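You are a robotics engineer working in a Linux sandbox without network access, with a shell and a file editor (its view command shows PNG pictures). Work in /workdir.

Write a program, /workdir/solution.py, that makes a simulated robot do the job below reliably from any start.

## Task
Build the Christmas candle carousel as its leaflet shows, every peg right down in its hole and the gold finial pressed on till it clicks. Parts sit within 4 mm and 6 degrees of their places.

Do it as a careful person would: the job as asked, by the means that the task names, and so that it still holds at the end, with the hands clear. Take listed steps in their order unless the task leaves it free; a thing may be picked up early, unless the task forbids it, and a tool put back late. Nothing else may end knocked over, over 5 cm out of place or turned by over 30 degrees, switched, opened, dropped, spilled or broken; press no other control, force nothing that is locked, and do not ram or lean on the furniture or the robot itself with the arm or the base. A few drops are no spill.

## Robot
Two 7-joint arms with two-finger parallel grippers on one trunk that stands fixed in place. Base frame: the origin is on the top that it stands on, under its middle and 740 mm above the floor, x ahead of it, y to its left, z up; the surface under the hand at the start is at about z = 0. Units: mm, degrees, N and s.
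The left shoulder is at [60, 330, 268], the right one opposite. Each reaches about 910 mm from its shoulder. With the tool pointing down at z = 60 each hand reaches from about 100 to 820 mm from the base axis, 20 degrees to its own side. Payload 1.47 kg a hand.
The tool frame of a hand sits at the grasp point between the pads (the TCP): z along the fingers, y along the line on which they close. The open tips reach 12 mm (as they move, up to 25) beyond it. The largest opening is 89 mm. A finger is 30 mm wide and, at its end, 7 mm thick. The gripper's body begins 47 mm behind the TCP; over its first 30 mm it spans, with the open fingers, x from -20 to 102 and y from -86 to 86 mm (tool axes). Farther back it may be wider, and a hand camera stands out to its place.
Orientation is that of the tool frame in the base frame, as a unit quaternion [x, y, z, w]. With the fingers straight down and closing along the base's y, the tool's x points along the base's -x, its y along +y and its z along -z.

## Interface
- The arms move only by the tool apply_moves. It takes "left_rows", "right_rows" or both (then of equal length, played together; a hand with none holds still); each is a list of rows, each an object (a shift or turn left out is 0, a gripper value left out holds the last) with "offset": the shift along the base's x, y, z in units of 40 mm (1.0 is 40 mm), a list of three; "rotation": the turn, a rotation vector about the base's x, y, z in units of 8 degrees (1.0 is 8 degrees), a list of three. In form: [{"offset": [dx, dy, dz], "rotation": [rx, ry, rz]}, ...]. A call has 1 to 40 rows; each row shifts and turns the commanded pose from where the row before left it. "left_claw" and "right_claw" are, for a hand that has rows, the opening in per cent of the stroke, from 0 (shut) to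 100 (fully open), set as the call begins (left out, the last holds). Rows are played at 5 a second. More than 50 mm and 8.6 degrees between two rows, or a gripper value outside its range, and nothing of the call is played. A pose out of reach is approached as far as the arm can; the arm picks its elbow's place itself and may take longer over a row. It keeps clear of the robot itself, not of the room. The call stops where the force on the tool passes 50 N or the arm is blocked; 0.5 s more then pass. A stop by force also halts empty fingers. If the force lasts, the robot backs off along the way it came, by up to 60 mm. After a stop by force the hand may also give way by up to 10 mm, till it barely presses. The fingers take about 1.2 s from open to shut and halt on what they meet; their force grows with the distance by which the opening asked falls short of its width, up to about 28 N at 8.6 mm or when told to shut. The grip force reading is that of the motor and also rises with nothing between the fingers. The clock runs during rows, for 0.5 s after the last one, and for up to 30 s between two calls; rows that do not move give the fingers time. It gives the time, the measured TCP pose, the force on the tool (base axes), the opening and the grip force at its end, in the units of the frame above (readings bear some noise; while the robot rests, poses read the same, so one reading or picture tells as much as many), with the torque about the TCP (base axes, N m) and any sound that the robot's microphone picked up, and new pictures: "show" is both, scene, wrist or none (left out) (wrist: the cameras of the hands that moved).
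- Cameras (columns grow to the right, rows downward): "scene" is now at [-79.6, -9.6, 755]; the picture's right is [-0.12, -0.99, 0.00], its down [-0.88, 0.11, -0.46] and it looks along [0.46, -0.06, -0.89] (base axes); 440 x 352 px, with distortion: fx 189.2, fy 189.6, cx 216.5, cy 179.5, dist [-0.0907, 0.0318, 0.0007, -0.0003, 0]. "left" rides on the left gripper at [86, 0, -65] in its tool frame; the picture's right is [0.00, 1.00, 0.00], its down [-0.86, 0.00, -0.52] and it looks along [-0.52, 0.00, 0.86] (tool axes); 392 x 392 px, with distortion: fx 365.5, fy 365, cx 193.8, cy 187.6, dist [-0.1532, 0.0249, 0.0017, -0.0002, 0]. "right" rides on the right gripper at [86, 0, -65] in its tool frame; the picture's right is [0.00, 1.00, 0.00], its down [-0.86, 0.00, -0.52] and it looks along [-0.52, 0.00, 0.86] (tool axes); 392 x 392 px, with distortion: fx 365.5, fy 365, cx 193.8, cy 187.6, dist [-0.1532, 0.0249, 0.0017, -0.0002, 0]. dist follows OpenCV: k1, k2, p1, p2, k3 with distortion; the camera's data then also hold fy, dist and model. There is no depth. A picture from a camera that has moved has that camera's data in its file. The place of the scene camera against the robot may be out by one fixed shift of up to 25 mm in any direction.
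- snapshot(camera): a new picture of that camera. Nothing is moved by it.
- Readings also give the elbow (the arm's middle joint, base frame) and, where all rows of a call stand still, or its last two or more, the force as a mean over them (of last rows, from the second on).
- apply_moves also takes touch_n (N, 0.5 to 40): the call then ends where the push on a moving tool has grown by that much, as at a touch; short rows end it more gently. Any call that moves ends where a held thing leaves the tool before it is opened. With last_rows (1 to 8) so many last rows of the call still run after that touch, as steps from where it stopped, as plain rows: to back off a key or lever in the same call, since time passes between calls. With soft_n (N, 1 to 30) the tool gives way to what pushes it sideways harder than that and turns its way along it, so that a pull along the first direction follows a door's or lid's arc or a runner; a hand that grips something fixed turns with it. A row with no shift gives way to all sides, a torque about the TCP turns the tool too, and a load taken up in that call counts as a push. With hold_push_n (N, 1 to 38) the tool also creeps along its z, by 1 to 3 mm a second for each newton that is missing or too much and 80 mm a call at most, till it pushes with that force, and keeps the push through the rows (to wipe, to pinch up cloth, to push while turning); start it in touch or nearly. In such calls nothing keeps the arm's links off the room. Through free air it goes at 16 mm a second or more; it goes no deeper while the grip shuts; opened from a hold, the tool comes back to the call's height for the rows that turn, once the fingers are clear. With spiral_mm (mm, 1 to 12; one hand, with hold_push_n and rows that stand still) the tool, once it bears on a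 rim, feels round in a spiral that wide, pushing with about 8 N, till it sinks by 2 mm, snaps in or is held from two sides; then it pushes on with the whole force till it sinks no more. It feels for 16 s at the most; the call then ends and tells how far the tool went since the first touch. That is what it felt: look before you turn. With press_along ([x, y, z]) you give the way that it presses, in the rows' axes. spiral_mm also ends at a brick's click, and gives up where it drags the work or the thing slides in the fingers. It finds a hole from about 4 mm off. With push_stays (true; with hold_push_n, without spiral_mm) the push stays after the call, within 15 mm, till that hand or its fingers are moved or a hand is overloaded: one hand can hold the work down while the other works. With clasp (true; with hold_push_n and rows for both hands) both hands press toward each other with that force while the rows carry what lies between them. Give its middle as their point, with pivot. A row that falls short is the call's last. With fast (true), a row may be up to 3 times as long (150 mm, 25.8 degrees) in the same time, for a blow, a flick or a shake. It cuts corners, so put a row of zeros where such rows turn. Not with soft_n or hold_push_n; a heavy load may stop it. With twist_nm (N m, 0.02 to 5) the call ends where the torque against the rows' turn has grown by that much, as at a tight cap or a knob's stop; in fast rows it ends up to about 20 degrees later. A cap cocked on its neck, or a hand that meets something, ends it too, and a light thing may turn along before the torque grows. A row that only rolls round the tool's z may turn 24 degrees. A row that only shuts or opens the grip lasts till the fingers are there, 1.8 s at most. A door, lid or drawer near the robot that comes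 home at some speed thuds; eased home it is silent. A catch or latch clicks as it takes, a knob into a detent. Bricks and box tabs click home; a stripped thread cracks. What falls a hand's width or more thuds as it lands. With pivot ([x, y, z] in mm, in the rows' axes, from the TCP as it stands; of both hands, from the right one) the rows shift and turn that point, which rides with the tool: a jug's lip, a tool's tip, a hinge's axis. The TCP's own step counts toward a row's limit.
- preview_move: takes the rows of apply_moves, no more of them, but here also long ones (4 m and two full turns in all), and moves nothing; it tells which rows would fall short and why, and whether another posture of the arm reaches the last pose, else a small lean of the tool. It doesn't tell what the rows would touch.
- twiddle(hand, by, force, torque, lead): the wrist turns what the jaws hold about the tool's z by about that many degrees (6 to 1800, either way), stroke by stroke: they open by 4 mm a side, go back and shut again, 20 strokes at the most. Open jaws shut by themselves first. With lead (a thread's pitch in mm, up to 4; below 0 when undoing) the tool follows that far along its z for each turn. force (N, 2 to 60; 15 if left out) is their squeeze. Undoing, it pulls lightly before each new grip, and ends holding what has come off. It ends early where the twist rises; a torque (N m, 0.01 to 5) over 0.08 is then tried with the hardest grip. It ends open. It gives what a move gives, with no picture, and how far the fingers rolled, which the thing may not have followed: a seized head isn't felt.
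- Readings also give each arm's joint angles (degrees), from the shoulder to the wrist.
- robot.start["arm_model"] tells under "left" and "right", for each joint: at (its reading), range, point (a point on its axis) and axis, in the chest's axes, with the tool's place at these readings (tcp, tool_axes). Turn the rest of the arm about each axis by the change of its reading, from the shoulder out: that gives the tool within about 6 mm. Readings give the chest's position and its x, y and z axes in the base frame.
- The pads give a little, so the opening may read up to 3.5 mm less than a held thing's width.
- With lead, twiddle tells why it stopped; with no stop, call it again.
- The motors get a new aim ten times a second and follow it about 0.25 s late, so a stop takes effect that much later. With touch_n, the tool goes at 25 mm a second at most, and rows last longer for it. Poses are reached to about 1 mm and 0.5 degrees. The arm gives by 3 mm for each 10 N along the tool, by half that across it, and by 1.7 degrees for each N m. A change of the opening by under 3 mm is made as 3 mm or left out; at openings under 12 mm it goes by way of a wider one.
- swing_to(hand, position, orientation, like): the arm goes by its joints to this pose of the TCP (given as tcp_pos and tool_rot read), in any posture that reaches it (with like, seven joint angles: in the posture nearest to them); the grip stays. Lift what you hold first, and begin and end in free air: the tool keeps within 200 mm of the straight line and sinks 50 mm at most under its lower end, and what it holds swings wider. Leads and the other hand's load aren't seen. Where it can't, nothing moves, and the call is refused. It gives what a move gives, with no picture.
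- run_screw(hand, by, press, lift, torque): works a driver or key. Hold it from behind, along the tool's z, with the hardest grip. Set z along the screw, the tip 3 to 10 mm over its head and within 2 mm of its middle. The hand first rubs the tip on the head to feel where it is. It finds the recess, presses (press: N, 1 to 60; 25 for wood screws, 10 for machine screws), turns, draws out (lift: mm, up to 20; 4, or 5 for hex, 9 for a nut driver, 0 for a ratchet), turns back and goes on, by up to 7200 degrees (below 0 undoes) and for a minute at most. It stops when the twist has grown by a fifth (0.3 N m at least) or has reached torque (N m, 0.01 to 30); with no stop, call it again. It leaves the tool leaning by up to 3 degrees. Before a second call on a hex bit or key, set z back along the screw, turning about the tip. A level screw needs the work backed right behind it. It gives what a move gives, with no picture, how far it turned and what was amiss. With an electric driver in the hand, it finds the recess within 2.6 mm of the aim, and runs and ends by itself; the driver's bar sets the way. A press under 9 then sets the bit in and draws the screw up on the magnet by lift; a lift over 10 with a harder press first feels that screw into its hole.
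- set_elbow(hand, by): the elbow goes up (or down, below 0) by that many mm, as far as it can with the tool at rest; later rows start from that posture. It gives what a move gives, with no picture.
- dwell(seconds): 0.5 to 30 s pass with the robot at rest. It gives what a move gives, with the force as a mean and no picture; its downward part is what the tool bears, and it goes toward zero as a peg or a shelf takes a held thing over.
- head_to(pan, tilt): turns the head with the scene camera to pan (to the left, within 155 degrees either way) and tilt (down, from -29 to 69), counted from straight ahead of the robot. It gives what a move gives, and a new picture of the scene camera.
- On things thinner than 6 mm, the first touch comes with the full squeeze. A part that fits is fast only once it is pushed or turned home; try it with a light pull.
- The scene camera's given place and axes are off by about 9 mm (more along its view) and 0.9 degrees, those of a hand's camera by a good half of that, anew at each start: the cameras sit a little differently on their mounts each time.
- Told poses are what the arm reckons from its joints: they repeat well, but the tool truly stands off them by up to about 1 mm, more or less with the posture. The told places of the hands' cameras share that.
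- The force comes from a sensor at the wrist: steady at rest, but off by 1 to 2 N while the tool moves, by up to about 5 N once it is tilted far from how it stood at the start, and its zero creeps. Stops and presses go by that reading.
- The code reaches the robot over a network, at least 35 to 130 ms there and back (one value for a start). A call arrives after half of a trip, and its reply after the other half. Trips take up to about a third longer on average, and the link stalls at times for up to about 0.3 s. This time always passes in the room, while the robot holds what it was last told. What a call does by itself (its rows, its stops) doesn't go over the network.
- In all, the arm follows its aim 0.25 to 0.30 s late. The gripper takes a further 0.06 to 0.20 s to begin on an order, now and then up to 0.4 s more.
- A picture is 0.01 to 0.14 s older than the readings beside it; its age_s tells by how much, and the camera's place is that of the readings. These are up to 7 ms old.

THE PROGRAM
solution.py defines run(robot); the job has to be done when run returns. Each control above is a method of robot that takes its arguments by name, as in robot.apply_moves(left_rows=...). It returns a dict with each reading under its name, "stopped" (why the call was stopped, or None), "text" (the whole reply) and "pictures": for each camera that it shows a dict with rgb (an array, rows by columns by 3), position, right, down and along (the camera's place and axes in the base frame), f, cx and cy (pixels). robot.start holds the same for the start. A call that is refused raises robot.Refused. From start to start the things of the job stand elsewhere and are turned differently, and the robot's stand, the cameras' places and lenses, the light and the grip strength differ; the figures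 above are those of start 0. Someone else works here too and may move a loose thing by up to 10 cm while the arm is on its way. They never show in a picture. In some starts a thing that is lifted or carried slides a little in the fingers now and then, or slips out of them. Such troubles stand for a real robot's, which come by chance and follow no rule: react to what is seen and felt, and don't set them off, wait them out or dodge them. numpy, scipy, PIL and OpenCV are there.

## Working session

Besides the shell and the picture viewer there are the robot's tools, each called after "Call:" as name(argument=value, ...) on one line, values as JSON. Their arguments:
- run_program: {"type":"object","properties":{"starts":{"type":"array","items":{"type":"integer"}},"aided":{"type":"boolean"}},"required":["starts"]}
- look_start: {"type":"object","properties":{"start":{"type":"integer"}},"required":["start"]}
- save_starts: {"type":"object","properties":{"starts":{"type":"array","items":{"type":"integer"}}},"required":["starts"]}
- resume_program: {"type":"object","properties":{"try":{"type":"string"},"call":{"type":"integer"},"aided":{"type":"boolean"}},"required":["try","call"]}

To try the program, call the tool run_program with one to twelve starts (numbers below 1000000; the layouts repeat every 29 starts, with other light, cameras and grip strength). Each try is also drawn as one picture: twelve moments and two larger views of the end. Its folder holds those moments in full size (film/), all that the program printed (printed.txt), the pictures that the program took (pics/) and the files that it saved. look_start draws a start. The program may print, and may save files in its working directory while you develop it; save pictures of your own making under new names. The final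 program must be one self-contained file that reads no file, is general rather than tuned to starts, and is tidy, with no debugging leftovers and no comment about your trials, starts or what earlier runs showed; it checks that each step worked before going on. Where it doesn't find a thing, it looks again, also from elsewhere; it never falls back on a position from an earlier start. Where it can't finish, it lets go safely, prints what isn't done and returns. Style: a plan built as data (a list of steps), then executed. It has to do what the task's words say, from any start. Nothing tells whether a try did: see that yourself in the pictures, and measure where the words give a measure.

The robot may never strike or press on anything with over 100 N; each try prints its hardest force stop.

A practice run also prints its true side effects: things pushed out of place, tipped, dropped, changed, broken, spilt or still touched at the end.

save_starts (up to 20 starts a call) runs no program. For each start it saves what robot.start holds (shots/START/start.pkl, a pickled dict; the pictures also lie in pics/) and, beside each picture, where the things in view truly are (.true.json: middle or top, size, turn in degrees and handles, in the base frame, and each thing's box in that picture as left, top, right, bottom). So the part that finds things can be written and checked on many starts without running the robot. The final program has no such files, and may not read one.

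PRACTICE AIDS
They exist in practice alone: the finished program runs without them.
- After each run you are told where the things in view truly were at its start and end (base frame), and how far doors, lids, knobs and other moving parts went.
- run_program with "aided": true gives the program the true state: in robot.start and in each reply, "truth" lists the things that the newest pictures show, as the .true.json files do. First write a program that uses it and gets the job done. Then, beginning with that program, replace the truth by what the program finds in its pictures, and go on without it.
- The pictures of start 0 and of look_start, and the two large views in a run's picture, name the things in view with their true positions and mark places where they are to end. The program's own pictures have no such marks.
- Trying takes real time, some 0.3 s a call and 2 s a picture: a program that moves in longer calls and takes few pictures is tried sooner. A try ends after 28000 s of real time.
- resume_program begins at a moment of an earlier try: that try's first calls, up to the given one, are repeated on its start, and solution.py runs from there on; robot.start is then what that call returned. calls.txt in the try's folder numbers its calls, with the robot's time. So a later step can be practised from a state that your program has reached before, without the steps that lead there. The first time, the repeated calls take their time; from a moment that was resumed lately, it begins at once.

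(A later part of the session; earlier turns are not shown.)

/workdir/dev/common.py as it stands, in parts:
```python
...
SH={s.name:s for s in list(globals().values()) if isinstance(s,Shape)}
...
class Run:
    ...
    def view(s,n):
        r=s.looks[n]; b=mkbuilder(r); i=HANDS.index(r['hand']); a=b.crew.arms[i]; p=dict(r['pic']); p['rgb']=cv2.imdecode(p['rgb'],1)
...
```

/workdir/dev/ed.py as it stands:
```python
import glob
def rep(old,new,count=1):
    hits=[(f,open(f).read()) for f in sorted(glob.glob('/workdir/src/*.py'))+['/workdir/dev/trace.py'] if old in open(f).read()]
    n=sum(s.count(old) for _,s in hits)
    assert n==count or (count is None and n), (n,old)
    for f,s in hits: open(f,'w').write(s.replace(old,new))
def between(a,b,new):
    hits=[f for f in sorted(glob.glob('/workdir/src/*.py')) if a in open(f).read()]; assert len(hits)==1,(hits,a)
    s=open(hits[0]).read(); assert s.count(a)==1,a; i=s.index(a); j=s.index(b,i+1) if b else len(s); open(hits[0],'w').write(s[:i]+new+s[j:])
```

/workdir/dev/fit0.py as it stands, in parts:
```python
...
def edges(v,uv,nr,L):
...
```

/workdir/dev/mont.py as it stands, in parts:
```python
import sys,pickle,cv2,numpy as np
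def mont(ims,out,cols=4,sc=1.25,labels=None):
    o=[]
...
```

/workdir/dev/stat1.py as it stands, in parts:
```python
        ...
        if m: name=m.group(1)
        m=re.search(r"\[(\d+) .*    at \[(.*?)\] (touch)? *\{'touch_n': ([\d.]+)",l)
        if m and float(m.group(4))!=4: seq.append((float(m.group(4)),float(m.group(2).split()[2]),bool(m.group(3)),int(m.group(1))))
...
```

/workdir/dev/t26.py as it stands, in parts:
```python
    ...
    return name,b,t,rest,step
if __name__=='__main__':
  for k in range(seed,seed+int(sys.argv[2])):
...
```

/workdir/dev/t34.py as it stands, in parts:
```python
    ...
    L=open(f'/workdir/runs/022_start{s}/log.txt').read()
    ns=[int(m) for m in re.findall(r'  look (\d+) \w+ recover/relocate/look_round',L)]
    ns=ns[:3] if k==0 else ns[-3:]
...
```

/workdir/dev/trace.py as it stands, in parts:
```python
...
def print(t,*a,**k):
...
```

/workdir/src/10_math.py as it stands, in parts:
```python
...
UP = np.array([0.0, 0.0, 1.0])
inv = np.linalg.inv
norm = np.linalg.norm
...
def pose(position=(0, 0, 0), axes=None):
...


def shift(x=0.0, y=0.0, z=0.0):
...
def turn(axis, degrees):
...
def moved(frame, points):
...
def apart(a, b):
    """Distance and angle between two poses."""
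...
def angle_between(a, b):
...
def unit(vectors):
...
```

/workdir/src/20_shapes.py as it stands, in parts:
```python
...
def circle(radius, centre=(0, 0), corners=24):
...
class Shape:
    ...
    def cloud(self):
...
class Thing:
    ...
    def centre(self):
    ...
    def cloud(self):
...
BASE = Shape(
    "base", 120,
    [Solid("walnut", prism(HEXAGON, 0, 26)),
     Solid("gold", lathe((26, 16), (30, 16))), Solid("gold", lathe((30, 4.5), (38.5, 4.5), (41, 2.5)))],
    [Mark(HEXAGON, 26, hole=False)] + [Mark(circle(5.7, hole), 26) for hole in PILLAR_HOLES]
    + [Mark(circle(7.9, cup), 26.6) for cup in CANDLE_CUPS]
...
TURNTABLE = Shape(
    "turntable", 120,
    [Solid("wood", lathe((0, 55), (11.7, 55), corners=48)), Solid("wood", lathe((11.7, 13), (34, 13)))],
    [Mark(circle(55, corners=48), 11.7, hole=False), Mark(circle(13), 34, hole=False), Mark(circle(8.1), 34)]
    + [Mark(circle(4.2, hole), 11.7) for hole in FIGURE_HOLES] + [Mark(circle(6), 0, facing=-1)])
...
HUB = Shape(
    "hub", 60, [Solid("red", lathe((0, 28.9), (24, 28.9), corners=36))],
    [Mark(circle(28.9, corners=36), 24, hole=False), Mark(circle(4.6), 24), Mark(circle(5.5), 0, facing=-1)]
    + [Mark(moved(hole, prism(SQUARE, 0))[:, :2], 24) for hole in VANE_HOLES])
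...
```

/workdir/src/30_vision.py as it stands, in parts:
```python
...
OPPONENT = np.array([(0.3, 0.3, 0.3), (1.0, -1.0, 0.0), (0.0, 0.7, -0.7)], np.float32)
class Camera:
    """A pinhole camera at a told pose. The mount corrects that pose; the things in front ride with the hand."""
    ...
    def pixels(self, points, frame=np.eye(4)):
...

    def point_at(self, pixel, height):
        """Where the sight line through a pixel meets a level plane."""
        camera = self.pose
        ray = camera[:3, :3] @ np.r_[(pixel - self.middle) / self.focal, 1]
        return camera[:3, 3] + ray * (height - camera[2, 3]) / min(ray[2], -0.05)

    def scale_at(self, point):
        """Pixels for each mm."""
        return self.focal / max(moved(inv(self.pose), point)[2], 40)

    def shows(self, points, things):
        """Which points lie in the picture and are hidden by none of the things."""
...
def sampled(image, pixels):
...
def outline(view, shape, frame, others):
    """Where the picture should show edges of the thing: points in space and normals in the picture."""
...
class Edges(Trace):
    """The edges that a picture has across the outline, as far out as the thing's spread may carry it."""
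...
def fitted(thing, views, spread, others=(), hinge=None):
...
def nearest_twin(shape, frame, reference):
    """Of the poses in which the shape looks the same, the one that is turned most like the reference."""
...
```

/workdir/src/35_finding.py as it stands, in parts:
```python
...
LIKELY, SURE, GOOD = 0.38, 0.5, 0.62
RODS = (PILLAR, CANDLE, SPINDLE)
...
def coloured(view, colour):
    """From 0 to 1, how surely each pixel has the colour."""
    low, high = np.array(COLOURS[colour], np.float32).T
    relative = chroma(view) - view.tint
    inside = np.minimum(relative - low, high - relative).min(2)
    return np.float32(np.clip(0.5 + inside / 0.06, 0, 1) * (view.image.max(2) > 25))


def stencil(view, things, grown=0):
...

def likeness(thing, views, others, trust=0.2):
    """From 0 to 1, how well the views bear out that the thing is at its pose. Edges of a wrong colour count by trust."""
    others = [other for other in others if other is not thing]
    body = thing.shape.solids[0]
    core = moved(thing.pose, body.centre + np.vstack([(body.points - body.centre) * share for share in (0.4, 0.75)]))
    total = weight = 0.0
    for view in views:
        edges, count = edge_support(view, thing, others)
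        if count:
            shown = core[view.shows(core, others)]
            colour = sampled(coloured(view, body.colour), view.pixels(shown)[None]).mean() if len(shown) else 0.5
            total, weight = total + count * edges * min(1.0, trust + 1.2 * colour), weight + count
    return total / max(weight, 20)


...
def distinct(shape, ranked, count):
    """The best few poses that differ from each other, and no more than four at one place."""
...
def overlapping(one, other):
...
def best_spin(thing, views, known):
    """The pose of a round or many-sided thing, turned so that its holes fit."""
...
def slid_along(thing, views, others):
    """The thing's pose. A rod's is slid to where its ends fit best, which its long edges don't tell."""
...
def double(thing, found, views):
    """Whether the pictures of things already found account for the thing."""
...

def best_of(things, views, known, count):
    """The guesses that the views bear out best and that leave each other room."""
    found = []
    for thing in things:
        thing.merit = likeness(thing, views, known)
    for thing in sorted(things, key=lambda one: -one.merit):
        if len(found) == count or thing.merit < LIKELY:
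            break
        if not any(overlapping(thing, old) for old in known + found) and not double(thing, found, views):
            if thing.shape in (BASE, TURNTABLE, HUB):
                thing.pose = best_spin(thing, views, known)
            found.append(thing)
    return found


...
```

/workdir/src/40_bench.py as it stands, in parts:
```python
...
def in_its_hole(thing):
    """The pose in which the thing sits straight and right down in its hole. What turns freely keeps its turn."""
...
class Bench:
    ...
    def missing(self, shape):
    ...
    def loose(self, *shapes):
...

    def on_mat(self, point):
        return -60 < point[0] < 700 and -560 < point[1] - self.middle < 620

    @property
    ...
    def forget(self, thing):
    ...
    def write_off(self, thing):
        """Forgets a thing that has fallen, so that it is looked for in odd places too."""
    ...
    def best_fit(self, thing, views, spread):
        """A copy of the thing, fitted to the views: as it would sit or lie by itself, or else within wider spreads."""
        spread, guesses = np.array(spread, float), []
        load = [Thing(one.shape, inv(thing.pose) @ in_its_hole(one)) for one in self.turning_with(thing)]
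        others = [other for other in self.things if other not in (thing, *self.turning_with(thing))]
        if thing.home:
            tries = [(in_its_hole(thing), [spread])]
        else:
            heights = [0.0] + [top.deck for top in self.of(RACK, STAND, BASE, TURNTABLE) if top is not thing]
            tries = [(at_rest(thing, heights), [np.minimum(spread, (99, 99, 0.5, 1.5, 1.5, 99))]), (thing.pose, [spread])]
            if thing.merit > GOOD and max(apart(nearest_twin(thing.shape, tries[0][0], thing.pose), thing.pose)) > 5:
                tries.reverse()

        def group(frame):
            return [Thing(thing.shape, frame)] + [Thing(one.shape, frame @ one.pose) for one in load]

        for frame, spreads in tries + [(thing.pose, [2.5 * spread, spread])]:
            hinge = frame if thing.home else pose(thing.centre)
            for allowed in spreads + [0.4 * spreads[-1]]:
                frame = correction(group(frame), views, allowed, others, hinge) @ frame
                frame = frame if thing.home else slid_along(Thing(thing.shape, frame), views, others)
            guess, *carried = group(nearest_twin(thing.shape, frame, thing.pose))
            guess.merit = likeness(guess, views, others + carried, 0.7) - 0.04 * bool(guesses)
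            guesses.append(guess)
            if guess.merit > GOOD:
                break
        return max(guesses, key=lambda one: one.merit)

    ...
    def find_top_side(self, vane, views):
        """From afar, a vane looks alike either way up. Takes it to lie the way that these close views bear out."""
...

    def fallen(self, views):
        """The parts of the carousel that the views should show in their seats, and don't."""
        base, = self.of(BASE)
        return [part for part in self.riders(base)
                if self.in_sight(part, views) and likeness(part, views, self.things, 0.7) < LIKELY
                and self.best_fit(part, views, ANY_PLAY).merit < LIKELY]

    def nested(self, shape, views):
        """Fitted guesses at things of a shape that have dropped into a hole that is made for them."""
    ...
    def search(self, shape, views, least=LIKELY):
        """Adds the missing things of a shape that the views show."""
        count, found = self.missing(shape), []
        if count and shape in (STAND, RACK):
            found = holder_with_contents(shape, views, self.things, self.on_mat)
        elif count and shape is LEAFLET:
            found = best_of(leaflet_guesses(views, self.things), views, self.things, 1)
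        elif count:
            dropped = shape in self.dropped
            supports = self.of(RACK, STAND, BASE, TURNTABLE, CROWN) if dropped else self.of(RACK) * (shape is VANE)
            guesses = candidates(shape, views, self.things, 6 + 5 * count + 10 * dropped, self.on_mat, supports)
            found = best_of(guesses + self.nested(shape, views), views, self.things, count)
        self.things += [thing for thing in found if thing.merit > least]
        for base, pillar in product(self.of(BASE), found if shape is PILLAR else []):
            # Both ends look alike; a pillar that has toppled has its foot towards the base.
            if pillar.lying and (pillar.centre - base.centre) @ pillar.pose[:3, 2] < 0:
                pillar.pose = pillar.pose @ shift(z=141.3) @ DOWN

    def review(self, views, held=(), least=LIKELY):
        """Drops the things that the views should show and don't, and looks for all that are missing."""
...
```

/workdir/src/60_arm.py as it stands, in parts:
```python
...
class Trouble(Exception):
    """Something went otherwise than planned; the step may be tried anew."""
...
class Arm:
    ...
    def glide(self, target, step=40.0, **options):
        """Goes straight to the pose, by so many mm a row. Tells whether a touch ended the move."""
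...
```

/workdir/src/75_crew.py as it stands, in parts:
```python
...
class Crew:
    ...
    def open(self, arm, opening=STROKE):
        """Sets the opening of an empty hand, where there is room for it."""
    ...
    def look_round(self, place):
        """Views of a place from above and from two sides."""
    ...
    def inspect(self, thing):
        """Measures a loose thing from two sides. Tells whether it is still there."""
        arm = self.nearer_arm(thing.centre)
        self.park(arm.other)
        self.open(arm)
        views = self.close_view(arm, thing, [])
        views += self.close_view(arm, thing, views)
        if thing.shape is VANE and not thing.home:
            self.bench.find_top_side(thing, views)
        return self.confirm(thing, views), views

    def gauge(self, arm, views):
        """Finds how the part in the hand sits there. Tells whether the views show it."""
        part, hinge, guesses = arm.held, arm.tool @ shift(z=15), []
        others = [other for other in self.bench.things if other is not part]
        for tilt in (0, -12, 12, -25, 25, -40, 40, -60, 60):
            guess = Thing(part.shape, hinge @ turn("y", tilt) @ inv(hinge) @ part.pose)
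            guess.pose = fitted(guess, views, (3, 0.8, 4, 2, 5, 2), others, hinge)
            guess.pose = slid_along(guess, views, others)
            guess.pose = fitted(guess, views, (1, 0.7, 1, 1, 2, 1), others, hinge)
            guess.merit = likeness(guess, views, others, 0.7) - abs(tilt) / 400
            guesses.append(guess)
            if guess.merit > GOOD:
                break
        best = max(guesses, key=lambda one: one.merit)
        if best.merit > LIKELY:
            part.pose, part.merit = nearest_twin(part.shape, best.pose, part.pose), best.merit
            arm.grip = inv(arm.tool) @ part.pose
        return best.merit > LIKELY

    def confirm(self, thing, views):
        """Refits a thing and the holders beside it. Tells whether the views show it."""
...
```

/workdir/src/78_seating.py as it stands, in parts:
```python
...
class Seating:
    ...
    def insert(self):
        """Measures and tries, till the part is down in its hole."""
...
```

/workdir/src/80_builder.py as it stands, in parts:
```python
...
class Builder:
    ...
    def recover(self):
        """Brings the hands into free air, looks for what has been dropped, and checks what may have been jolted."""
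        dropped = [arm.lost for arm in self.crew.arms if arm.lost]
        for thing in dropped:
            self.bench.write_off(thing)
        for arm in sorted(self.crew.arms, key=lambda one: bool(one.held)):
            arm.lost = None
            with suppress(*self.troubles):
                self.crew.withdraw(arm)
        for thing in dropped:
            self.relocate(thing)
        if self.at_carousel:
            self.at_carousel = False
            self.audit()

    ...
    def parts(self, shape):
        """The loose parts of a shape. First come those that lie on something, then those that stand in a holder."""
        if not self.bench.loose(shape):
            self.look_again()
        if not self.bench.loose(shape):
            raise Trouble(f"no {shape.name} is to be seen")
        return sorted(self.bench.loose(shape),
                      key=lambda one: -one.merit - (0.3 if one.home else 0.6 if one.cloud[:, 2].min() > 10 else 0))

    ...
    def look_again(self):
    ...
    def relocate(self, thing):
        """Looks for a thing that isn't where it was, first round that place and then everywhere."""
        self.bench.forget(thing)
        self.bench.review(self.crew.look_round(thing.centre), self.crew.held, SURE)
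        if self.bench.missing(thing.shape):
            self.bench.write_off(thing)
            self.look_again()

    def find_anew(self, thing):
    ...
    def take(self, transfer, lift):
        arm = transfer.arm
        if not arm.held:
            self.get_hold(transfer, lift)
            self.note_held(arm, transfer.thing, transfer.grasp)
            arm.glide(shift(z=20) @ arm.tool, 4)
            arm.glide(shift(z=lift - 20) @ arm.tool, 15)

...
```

```bash
cd /workdir && cat > src/37_tumbled.py <<'E'


# ---------------------------------------------------------------- finding what has fallen, however it has landed

HEADINGS = 16


def known_edges(view, things):
    """Where the picture has edges of these things."""
    mask = np.zeros(view.valid.shape, np.uint8)
    for thing in things:
        if moved(inv(view.pose), thing.centre)[2] > 30:
            points, normals = outline(view, thing.shape, thing.pose, [other for other in things if other is not thing])
            strokes = view.pixels(points)[:, None] + (normals[:, ::-1] * (1, -1))[:, None] * [[-2], [2]]
            cv2.polylines(mask, list(np.int32(strokes.round())), False, 1, 4)
    return mask > 0


@lru_cache(maxsize=None)
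def aspects(shape):
    """Directions all round a shape, and its outline as seen from each of them: points and normals in its own frame."""
    frames = [pose(shape.centre, axes) @ shift(z=-420) for axes in Rotation.random(1200, random_state=0).as_matrix()]
    points, normals = [], []
    for frame in frames:
        at, away = outline(Camera(frame), shape, np.eye(4), [])
        some = np.linspace(0, len(at) - 1, 60).astype(int)
        points.append(at[some] - shape.centre)
        normals.append(away[some] @ frame[:3, :2].T)
    return cKDTree([frame[:3, 2] for frame in frames]), np.float32(points), np.float32(normals)


class Clues:
    """The edges in a view that no known thing accounts for and that have a shape's colour inside, by their headings."""

    def __init__(self, view, shape, known):
        self.view, self.shape, self.known = view, shape, known
        colour = np.max([coloured(view, solid.colour) for solid in shape.solids], axis=0)
        down, right = np.gradient(cv2.GaussianBlur(view.image, (0, 0), 0.7) @ OPPONENT.T, 0.5, axis=(0, 1))
        fresh, self.edges = ~known_edges(view, known), []
        self.open = view.valid & ~stencil(view, view.in_front, 2)
        for x, y in circle(1, corners=HEADINGS):
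            across, along = norm(x * right + y * down, axis=2) ** 2, norm(y * right - x * down, axis=2) ** 2
            inside = np.roll(colour, (round(2.5 * y), round(2.5 * x)), (0, 1))
            self.edges.append(np.float32(across / (across + 3 * along + 60) * (0.2 + 0.8 * inside) * (fresh & self.open)))
        busy = cv2.GaussianBlur(np.max(self.edges, axis=0), (0, 0), 4)
        self.area = np.float32(colour * np.where(stencil(view, known, 1), np.minimum(1, 8 * busy ** 2), 1))

    def odds(self, points):
        """How much the view speaks for each point being part of the thing."""
        column, row = np.clip(self.view.pixels(points).round().astype(int), 0, self.view.size - 1).T
        return np.where(self.view.shows(points, self.known), self.area[row, column], 0.2)

    @lru_cache(maxsize=8)
    def blurred(self, blur):
        grown = [cv2.dilate(edges, cv2.getStructuringElement(cv2.MORPH_ELLIPSE, (2 * int(blur) + 1,) * 2)) for edges in self.edges]
        return np.where(self.open, [cv2.GaussianBlur(edges, (0, 0), blur) for edges in grown], 0.25).ravel()

    def merits(self, centres, axes, blur):
        """How well the outline would lie on the edges, with the thing's middle at each centre and turned to these axes."""
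        view, (directions, points, normals) = self.view, aspects(self.shape)
        nearest = directions.query(np.einsum("ni,nij->nj", unit(centres - view.pose[:3, 3]), axes))[1]
        turned = np.float32(axes.transpose(0, 2, 1) @ view.pose[:3, :3])
        seen, facing = points[nearest] @ turned + np.float32(moved(inv(view.pose), centres))[:, None], normals[nearest] @ turned
        flat = seen[..., :2] / np.maximum(seen[..., 2:], 5) * np.float32(view.focal) + np.float32(view.middle + 0.5)
        column, row = (np.clip(flat[..., k], 0, view.size[k] - 1).astype(int) for k in (0, 1))
        heading = np.round(np.arctan2(facing[..., 1], facing[..., 0]) * HEADINGS / 2 / np.pi).astype(int) % HEADINGS
        return self.blurred(blur)[(heading * view.size[1] + row) * view.size[0] + column].mean(1)


def tumbled(shape, views, known, place):
    """Fitted guesses at a thing near the place, in any attitude: random poses are sifted and scattered ever finer."""
    chance, clues = np.random.default_rng(), [Clues(view, shape, known) for view in views]
    spots = np.c_[place[:2] + chance.normal(0, 110, (300000, 2)), chance.exponential(40, 300000)]
    odds = np.prod([one.odds(spots) + 0.01 for one in clues], axis=0) ** (4 / len(clues))
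    axes = Rotation.random(60000, random_state=chance).as_matrix()
    centres = chance.choice(spots, len(axes), p=odds / odds.sum())
    centres -= np.einsum("nij,nj->ni", axes, chance.choice(shape.cloud, len(axes)) - shape.centre)
    for blur in (7, 6, 5, 4, 3, 2.5, 2, 1.5, 1.2):
        lowest = centres[:, 2] + (axes[:, 2] @ (shape.points - shape.centre).T).min(1)
        merits = np.mean([one.merits(centres, axes, blur) for one in clues], axis=0) + np.minimum(0, lowest + blur) / 100
        order = np.argsort(-merits)[:6000]
        cells = np.c_[centres[order] / 15, axes[order, :, 2] * 2.5].round()
        best = order[np.sort(np.unique(cells, axis=0, return_index=True)[1])][:int(60 * blur)]
        ranked = [(merits[k], pose(centres[k], axes[k]) @ shift(*-shape.centre)) for k in best]
        parents = np.r_[best, chance.choice(best, 20000)]
        changes = chance.normal(size=(len(parents), 6)) * blur * (np.arange(len(parents)) >= len(best))[:, None]
        levers = np.sqrt(shape.cloud.var(0).sum() - shape.cloud.var(0))
        centres = centres[parents] + 0.8 * changes[:, :3]
        axes = axes[parents] @ Rotation.from_rotvec(changes[:, 3:] / levers).as_matrix()
    things = distinct(shape, ranked, 12)
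    for thing, spread in product(things, ((2, 2, 2, 4, 4, 4), (1, 1, 1, 2, 2, 2))):
        thing.pose = slid_along(thing, views, known)
        thing.pose = fitted(thing, views, spread, known)
    return things
E
cd dev; cat > t35.py <<'E'
from common import *
import re
def cases():
    for f in sorted(glob.glob('/workdir/runs/017_start1[16]/log.txt')+glob.glob('/workdir/runs/02*/log.txt')):
        L=open(f).read().split('\n'); run=f.split('/')[-2]
        for i,l in enumerate(L):
            m=re.search(r"TROUBLE.*'the (.*) slipped",l)
            if m:
                rest='\n'.join(L[i:i+60]); ns=[int(x) for x in re.findall(r'  look (\d+) \w+ recover/relocate/look_round',rest)][:3]
                p=re.search(r'forget '+m.group(1)+r' \[(.*?)\]',rest)
                if ns and p: yield run,m.group(1),ns,np.array(p.group(1).split()[:3],float)
def novel(t,vs,known):
    tot=w=w2=0
    for v in vs:
        e=Edges(v,t,known,t.pose,np.zeros(6),5)
        if e.count<8: continue
        a=e.nearest(np.zeros(7),1.0)[1]; k=sampled(np.float32(known_edges(v,known)),e.pixels[None])[0]
        tot+=(a*(1-k)).sum(); w+=(1-k).sum(); w2+=e.count
    return round(tot/max(w,1),2),round(w/max(w2,1),2)
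if __name__=='__main__':
  for run,name,ns,p in list(cases())[int(sys.argv[1])::int(sys.argv[2])]:
    R=Run(run); vs=[R.view(n) for n in ns]; b=vs[-1].b; S=SH[name]; known=b.bench.things
    t0=time.time(); g=tumbled(S,vs,known+b.bench.fixtures,p); f=best_of(g,vs,known,2); dt=time.time()-t0
    b.bench.dropped={S}; old=list(known); b.bench.search(S,vs); o=[t for t in b.bench.things if t not in old]
    D=lambda t:f'{t.merit:.2f}{novel(t,vs,old)} {np.int32(t.centre.round())} t{angle_between(t.pose[:3,2],UP):.0f}'.replace('np.float64','').replace('np.float32','')
    print(run,name,ns[0],'NEW',*map(D,f),'OLD',*map(D,o[:1]),f'{dt:.0f}s',flush=True)
E
(python3 t35.py 0 2 > ../tmp/o1.txt 2>&1 & python3 t35.py 1 2 > ../tmp/o2.txt 2>&1; wait); sort ../tmp/o[12].txt | sed -E 's/ +/ /g; s/[()]+/ /g'
```

```text
017_start11 vane 123 NEW 0.90 0.89 ,  1.0  [221 463 9] t32 OLD 0.90 0.89 ,  1.0  [221 463 9] t32 12s
017_start16 crown 95 NEW 0.83 0.85 ,  1.0  [ 415 -482 13] t0 OLD 0.84 0.85 ,  1.0  [ 402 -512 13] t0 10s
017_start16 vane 46 NEW 0.89 0.89 ,  0.92  [ 550 -155 9] t32 OLD 0.89 0.89 ,  0.92  [ 550 -155 9] t32 12s
020_start3 vane 143 NEW 0.92 0.91 ,  1.0  [208 437 7] t31 OLD 0.92 0.91 ,  1.0  [208 437 7] t31 9s
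020_start7 vane 178 NEW 0.88 0.84 ,  1.0  [ 264 -533 13] t152 OLD 0.88 0.84 ,  1.0  [ 264 -533 13] t152 7s
021_start15 fir tree 33 NEW 0.80 0.8 ,  1.0  [ 267 -473 12] t104 OLD 0.80 0.8 ,  1.0  [ 267 -473 12] t104 11s
021_start33 crown 79 NEW 0.83 0.82 ,  1.0  [ 364 -217 13] t0 OLD 0.83 0.82 ,  1.0  [ 364 -217 13] t0 11s
021_start38 vane 134 NEW 0.93 0.92 ,  1.0  [189 550 8] t30 OLD 0.93 0.92 ,  1.0  [189 550 8] t30 10s
021_start40 pillar 210 NEW 0.87 0.84 ,  0.92  [466 235 23] t106 OLD 0.87 0.84 ,  0.91  [467 235 23] t106 16s
021_start7 turntable 19 NEW 0.89 0.86 ,  1.0  [ 30 -116 16] t1 OLD 0.75 0.86 ,  1.0  [ 30 -116 16] t0 15s
021_start8 hub 108 NEW 0.83 0.82 ,  1.0  [273 388 12] t0 OLD 0.83 0.82 ,  1.0  [273 388 12] t0 9s
022_start29 spindle 91 NEW 0.84 0.83 ,  0.95  [ 466 -246 97] t14 OLD 0.46 0.03 ,  0.16  [ 346 -344 13] t90 11s
022_start30 fir tree 37 NEW 0.73 0.79 ,  0.92  [ 472 -166 12] t105 OLD 0.72 0.78 ,  0.92  [ 472 -166 12] t105 9s
022_start30 spindle 103 NEW 0.71 0.7 ,  0.99  [448 132 7] t91 OLD 0.71 0.7 ,  0.99  [448 132 7] t91 12s
022_start30 turntable 19 NEW 0.92 0.91 ,  1.0  [266 356 17] t0 OLD 0.92 0.91 ,  1.0  [266 356 17] t0 13s
022_start31 candle 80 NEW 0.78 0.77 ,  0.95  [ 358 -121 46] t2 OLD 0.78 0.77 ,  0.95  [ 357 -120 46] t0 14s
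022_start31 toadstool 37 NEW 0.83 0.82 ,  1.0  [161 201 24] t1 OLD 0.83 0.81 ,  1.0  [161 201 24] t0 12s
022_start32 candle 74 NEW 0.70 0.22 ,  0.28  [ 482 -270 20] t90 0.69 0.69 ,  0.95  [ 387 -229 60] t0 OLD 0.71 0.36 ,  0.35  [ 371 -274 19] t90 14s
022_start35 fir tree 38 NEW 0.80 0.8 ,  1.0  [ 162 -337 12] t103 OLD 0.81 0.8 ,  1.0  [ 162 -337 12] t103 15s
022_start40 turntable 19 NEW 0.86 0.84 ,  0.92  [125 607 30] t15 OLD 0.45 0.44 ,  0.99  [128 608 18] t1 7s
022_start42 fir tree 26 NEW 0.77 0.73 ,  1.0  [ 160 -355 13] t104 OLD 0.78 0.74 ,  1.0  [ 160 -355 13] t104 12s
022_start42 pillar 61 NEW 0.84 0.82 ,  0.92  [ 456 -239 10] t90 OLD 0.84 0.8 ,  0.92  [ 457 -238 10] t90 17s
022_start45 crown 97 NEW 0.84 0.82 ,  0.98  [ 414 -412 22] t14 OLD 0.58 0.58 ,  0.99  [ 381 -412 14] t1 9s
022_start45 pillar 55 NEW 0.89 0.88 ,  0.89  [ 232 -283 30] t90 OLD 0.89 0.86 ,  0.89  [ 232 -285 30] t90 17s
022_start45 vane 46 NEW 0.92 0.9 ,  1.0  [ 578 -189 8] t32 OLD 0.92 0.9 ,  1.0  [ 578 -189 8] t32 9s
022_start46 hub 104 NEW 0.80 0.8 ,  1.0  [274 118 12] t179 OLD 0.86 0.85 ,  1.0  [274 117 12] t0 10s
022_start46 pillar 56 NEW 0.87 0.88 ,  0.94  [ 466 -192 8] t90 OLD 0.87 0.88 ,  0.94  [ 466 -192 8] t90 15s
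022_start48 candle 86 NEW 0.75 0.74 ,  0.85  [ 508 -418 41] t180 OLD 0.74 0.73 ,  0.85  [ 508 -418 46] t0 8s
022_start48 fir tree 31 NEW 0.76 0.73 ,  1.0  [ 114 -409 13] t104 OLD 0.76 0.74 ,  1.0  [ 114 -409 13] t104 14s
```

```bash
cd /workdir && cat > tmp/p13.py <<'E'
import sys; sys.path.insert(0,'/workdir/dev')
from ed import *
between('def known_edges(view, things):','@lru_cache(maxsize=None)\ndef aspects','')
rep('''def likeness(thing, views, others, trust=0.2):''','''def known_edges(view, things):
    """Where the picture has edges of these things."""
    mask = np.zeros(view.valid.shape, np.uint8)
    for thing in things:
        if moved(inv(view.pose), thing.centre)[2] > 30:
            points, normals = outline(view, thing.shape, thing.pose, [other for other in things if other is not thing])
            strokes = view.pixels(points)[:, None] + (normals[:, ::-1] * (1, -1))[:, None] * [[-2], [2]]
            cv2.polylines(mask, list(np.int32(strokes.round())), False, 1, 4)
    return mask > 0


def likeness(thing, views, others, trust=0.2):''')
rep('''def best_of(things, views, known, count):
    """The guesses that the views bear out best and that leave each other room."""
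    found = []
    for thing in things:
        thing.merit = likeness(thing, views, known)
    for thing in sorted(things, key=lambda one: -one.merit):
        if len(found) == count or thing.merit < LIKELY:
            break
        if not any(overlapping(thing, old) for old in known + found) and not double(thing, found, views):
            if thing.shape in (BASE, TURNTABLE, HUB):
                thing.pose = best_spin(thing, views, known)
            found.append(thing)
    return found
''','''def mirage(thing, views, known):
    """Whether most of the thing's outline lies on edges that belong to the known things beside it."""
    near = [other for other in known if norm(other.cloud - thing.centre, axis=1).min() < thing.shape.radius + 20]
    borrowed = [known_edges(view, near)[tuple(np.int32(view.pixels(outline(view, thing.shape, thing.pose, known)[0])).T[::-1])]
                for view in views if view.shows(thing.cloud[::20], []).any()]
    return sum(one.sum() for one in borrowed) > 0.5 * sum(len(one) for one in borrowed)


def best_of(things, views, known, count):
    """The guesses that the views bear out best and that leave each other room. A guess's own merit is a handicap."""
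    found = []
    for thing in things:
        thing.merit += likeness(thing, views, known)
    for thing in sorted(things, key=lambda one: -one.merit):
        if len(found) == count or thing.merit < LIKELY:
            break
        if any(overlapping(thing, old) for old in known + found) or double(thing, found, views) or mirage(thing, views, known):
            continue
        if thing.shape in (BASE, TURNTABLE, HUB):
            thing.pose = best_spin(thing, views, known)
        found.append(thing)
    return found
''')
between('    def odds(self, points):','    @lru_cache(maxsize=8)','''    def spots(self, chance, count):
        """Random points in space that the view shows in the thing's colour."""
        rows, columns = np.unravel_index(chance.choice(self.area.size, count, p=(self.area / self.area.sum()).ravel()),
                                         self.area.shape)
        return self.view.point_at(np.c_[columns, rows], chance.exponential(40, count))

    def odds(self, points):
        """How much the view speaks for each point being part of the thing."""
        column, row = np.clip(self.view.pixels(points).round().astype(int), 0, self.view.size - 1).T
        return np.where(self.view.shows(points, self.known), 5 * self.area[row, column] + 0.05, 1)

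''')
rep('''        self.area = np.float32(colour * np.where(stencil(view, known, 1), np.minimum(1, 8 * busy ** 2), 1))''',
'''        self.area = 1e-6 + colour * self.open * np.minimum(1, np.where(stencil(view, known, 1), 0, 0.2) + 8 * busy ** 2)''')
between('def tumbled(shape, views, known, place):','    axes = Rotation.random(60000','''def tumbled(shape, views, known, within):
    """Fitted guesses at things of a shape in any attitude: random poses are sifted and scattered ever finer."""
    chance, clues = np.random.default_rng(), [Clues(view, shape, known) for view in views]
    spots = np.vstack([one.spots(chance, 50000) for one in clues])
    odds = np.prod([one.odds(spots) for one in clues], axis=0) * within(spots) + 1e-9
''')
rep('''    things = distinct(shape, ranked, 12)
    for thing, spread in product(things, ((2, 2, 2, 4, 4, 4), (1, 1, 1, 2, 2, 2))):
        thing.pose = slid_along(thing, views, known)
        thing.pose = fitted(thing, views, spread, known)
    return things
''','''    things = distinct(shape, ranked, 12)
    things += [Thing(shape, one.pose @ shift(*shape.centre) @ turn("x", 180) @ shift(*-shape.centre)) for one in things[:4]]
    for thing, spread in product(things, ((2, 2, 2, 4, 4, 4), (1, 1, 1, 2, 2, 2))):
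        thing.pose = slid_along(thing, views, known)
        thing.pose = fitted(thing, views, spread, known)
        thing.merit = -0.02 - 0.04 * (thing.pose[2, 2] < -0.9)
    return [thing for thing in things if within(thing.centre) and borne(thing, known)]
''')
rep('''def tumbled(shape''','''def borne(thing, known):
    """Whether the thing is about in touch with the mat or with a known thing, and not sunk into the mat."""
    lowest = thing.cloud[:, 2].min()
    return lowest > -6 and (lowest < 8 or cKDTree(np.vstack([one.cloud for one in known])).query(thing.cloud)[0].min() < 10)


def tumbled(shape''')
between('    def point_at(self, pixel, height):','    def scale_at','''    def point_at(self, pixels, heights):
        """Where the sight lines through pixels come to these heights."""
        camera = self.pose
        rays = (pixels - self.middle) / self.focal @ camera[:3, :2].T + camera[:3, 2]
        return camera[:3, 3] + rays * ((heights - camera[2, 3]) / np.minimum(rays[..., 2], -0.05))[..., None]

''')
rep('''    def on_mat(self, point):
        return -60 < point[0] < 700 and -560 < point[1] - self.middle < 620
''','''    def on_mat(self, points):
        return (np.abs(np.asarray(points)[..., :2] - (320, self.middle + 30)) < (380, 590)).all(-1)
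''')
rep('''            found = best_of(guesses + self.nested(shape, views), views, self.things, count)
''','''            guesses += self.nested(shape, views) + (tumbled(shape, views, self.things, self.on_mat) if dropped and views else [])
            found = best_of(guesses, views, self.things, count)
''')
rep('''        if thing.home:
            tries = [(in_its_hole(thing), [spread])]
        else:''','''        if thing.home:
            tries, askew = [(in_its_hole(thing), [spread])], False
        else:''')
rep('''            if thing.merit > GOOD and max(apart(nearest_twin(thing.shape, tries[0][0], thing.pose), thing.pose)) > 5:
                tries.reverse()
''','''            askew = max(apart(nearest_twin(thing.shape, tries[0][0], thing.pose), thing.pose)) > 5
            if askew and thing.merit > GOOD:
                tries.reverse()
''')
rep('''            guesses.append(guess)
            if guess.merit > GOOD:
                break
        return max(guesses, key=lambda one: one.merit)

    def refit''','''            guesses.append(guess)
            if max(one.merit for one in guesses) > GOOD and len(guesses) > askew:
                break
        return max(guesses, key=lambda one: one.merit)

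    def refit''')
rep('''    def fallen(self, views):''','''    def find_attitude(self, thing, views):
        """Takes a loose thing to lean or lie in whatever way these close views bear out clearly better than its own."""
        others = [other for other in self.things if other is not thing]
        guesses = tumbled(thing.shape, views, others, lambda at: norm(at - thing.centre, axis=-1) < thing.shape.radius + 15)
        for guess in best_of(guesses, views, others, 1):
            if guess.merit > max(SURE, likeness(thing, views, others) + 0.06):
                thing.pose, thing.merit = guess.pose, guess.merit

    def fallen(self, views):''')
rep('''            self.bench.find_top_side(thing, views)
        return self.confirm(thing, views), views
''','''            self.bench.find_top_side(thing, views)
        if len(views) > 1 and not thing.home and not (self.confirm(thing, views) and thing.merit > GOOD):
            self.bench.find_attitude(thing, views)
        return self.confirm(thing, views), views
''')
rep('''        self.bench.forget(thing)
        self.bench.review(self.crew.look_round(thing.centre), self.crew.held, SURE)
        if self.bench.missing(thing.shape):
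            self.bench.write_off(thing)
            self.look_again()
''','''        self.bench.write_off(thing)
        self.bench.review(self.crew.look_round(thing.centre), self.crew.held, SURE)
        if self.bench.missing(thing.shape):
            self.look_again()
''')
rep('''        if not self.bench.loose(shape):
            raise Trouble(f"no {shape.name} is to be seen")''','''        if not self.bench.loose(shape):
            self.bench.dropped.add(shape)
            raise Trouble(f"no {shape.name} is to be seen")''')
rep('''            arm.glide(shift(z=20) @ arm.tool, 4)
''','''            in_a_hole = transfer.thing.shape in RODS and transfer.thing.pose[2, 2] > 0.7
            arm.glide(shift(*20 * (transfer.thing.pose[:3, 2] if in_a_hole else UP)) @ arm.tool, 4)
''')
E
python3 tmp/p13.py; grep -n "def lying" -A3 src/20_shapes.py; grep -n "best_of(" src/*.py | cut -c1-140; cd dev; python3 - <<'E'
s=open('t35.py').read()
i=s.index("    t0=time.time(); g=tumbled")
s=s[:i]+'''    t0=time.time(); g=tumbled(S,vs,known,b.bench.on_mat); f=best_of(g,vs,known,1); dt=time.time()-t0
    b.bench.dropped={S}; old=list(known); b.bench.search(S,vs); o=[t for t in b.bench.things if t not in old]
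    D=lambda t:f'{t.merit:.2f} {np.int32(t.pose[:3,3].round())} t{angle_between(t.pose[:3,2],UP):.0f}'
    same=f and o and norm((f[0].pose-o[0].pose)[:3,3])<4 and angle_between(f[0].pose[:3,2],o[0].pose[:3,2])<6
    print(run[1:].replace('start',''),name[:7],*(['same',D(o[0])] if same else ['NEW',*map(D,f),'ALL',*map(D,o[:1])]),flush=True)
'''
open('t35.py','w').write(s)
E
(python3 t35.py 0 2 > ../tmp/o1.txt 2>&1 & python3 t35.py 1 2 > ../tmp/o2.txt 2>&1; wait); sort ../tmp/o[12].txt | sed -E 's/ +/ /g; s/same ([0-9.]+) \[.*\]/\1/' | paste -sd';'
```

```text
121:    def lying(self):
122-        return self.pose[2, 2] < 0.8
123-
124-    @property
src/35_finding.py:216:def best_of(things, views, known, count):
src/35_finding.py:243:        things = [thing for thing in best_of(things, views, known + [holder], len(things)) if thing.merit > SURE]
src/40_bench.py:186:        for guess in best_of(guesses, views, others, 1):
src/40_bench.py:211:            found = best_of(leaflet_guesses(views, self.things), views, self.things, 1)
src/40_bench.py:217:            found = best_of(guesses, views, self.things, count)
src/40_bench.py:238:        for found in best_of(candidates(BASE, views, others, 10, self.on_mat), views, others, 1):
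17_11 vane 0.90 t32;17_16 crown 0.84 t0;17_16 vane 0.89 t32;20_3 vane 0.92 t31;20_7 vane 0.88 t152;21_15 fir tre 0.80 t104;21_33 crown 0.83 t0;21_38 vane 0.93 t30;21_40 pillar 0.87 t106;21_7 turntab 0.87 t1;21_8 hub 0.83 t0;22_29 spindle 0.82 t14;22_30 fir tre 0.72 t105;22_30 spindle 0.71 t91;22_30 turntab 0.92 t0;22_31 candle 0.78 t0;22_31 toadsto 0.83 t0;22_32 candle 0.67 t0;22_35 fir tre 0.81 t103;22_40 turntab 0.84 t15;22_42 fir tre 0.78 t104;22_42 pillar 0.84 t90;22_45 crown 0.82 t14;22_45 pillar NEW 0.87 [ 249 -352 30] t90 ALL 0.89 [ 215 -215 29] t90;22_45 vane 0.92 t32;22_46 hub 0.86 t0;22_46 pillar 0.87 t90;22_48 candle 0.74 t0;22_48 fir tre 0.76 t104
```

```bash
cd /workdir && ls && wc -l src/*.py && cat mk.sh
```

```text
__pycache__
dev
log.txt
looks.pkl
mk.sh
pics
runs
shots
solution.py
src
src_bak0
src_bak1
src_bak2
start0
states.pkl
tmp
   100 src/10_math.py
   277 src/20_shapes.py
    71 src/25_plan.py
   270 src/30_vision.py
   249 src/35_finding.py
    97 src/37_tumbled.py
   254 src/40_bench.py
   105 src/50_chain.py
   162 src/60_arm.py
   163 src/65_space.py
   239 src/70_grasps.py
   221 src/75_crew.py
    68 src/77_handover.py
   128 src/78_seating.py
   422 src/80_builder.py
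  2826 total
#!/bin/bash
# ./mk.sh [dev extras...]
cd /workdir; cat src/*.py "$@" > solution.py; python3 -m py_compile solution.py && wc -l solution.py
## Run 014
Press from above works (snap at 14-25 N); 'held thing left the tool' stop after it is benign. resume_program replay is slow (25 min) and NOT faithful (dev/mkres.py builds a resumed solution).
Once in ~130 insertions the scene jumped at first contact (crown: pillar out, candle thrown, base moved 4 mm) -> need audit + repair.
Controller refused ("would meet the robot's body") with my own-arm gaps at 18 (wrist balls) / 30 (hand).
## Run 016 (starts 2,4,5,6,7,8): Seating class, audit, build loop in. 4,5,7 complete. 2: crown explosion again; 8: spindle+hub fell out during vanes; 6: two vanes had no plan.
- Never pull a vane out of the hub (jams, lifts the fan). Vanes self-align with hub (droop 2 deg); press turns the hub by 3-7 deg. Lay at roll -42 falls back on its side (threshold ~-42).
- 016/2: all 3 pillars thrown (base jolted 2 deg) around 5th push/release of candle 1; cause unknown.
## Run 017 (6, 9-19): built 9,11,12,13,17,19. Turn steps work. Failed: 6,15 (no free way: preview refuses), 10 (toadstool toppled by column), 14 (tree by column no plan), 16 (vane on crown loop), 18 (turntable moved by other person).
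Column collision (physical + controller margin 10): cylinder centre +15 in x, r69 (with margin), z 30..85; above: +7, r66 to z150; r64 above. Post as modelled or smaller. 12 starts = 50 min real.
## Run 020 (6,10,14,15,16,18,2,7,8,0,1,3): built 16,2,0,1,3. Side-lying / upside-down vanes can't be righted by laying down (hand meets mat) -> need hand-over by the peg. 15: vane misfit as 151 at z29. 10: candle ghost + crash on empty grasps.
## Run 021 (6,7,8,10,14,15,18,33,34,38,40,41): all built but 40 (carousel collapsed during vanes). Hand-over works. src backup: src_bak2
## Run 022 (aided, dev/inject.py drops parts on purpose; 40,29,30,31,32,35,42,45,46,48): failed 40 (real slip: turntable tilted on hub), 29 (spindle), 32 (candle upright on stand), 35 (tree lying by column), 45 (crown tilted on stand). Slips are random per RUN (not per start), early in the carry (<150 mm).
```

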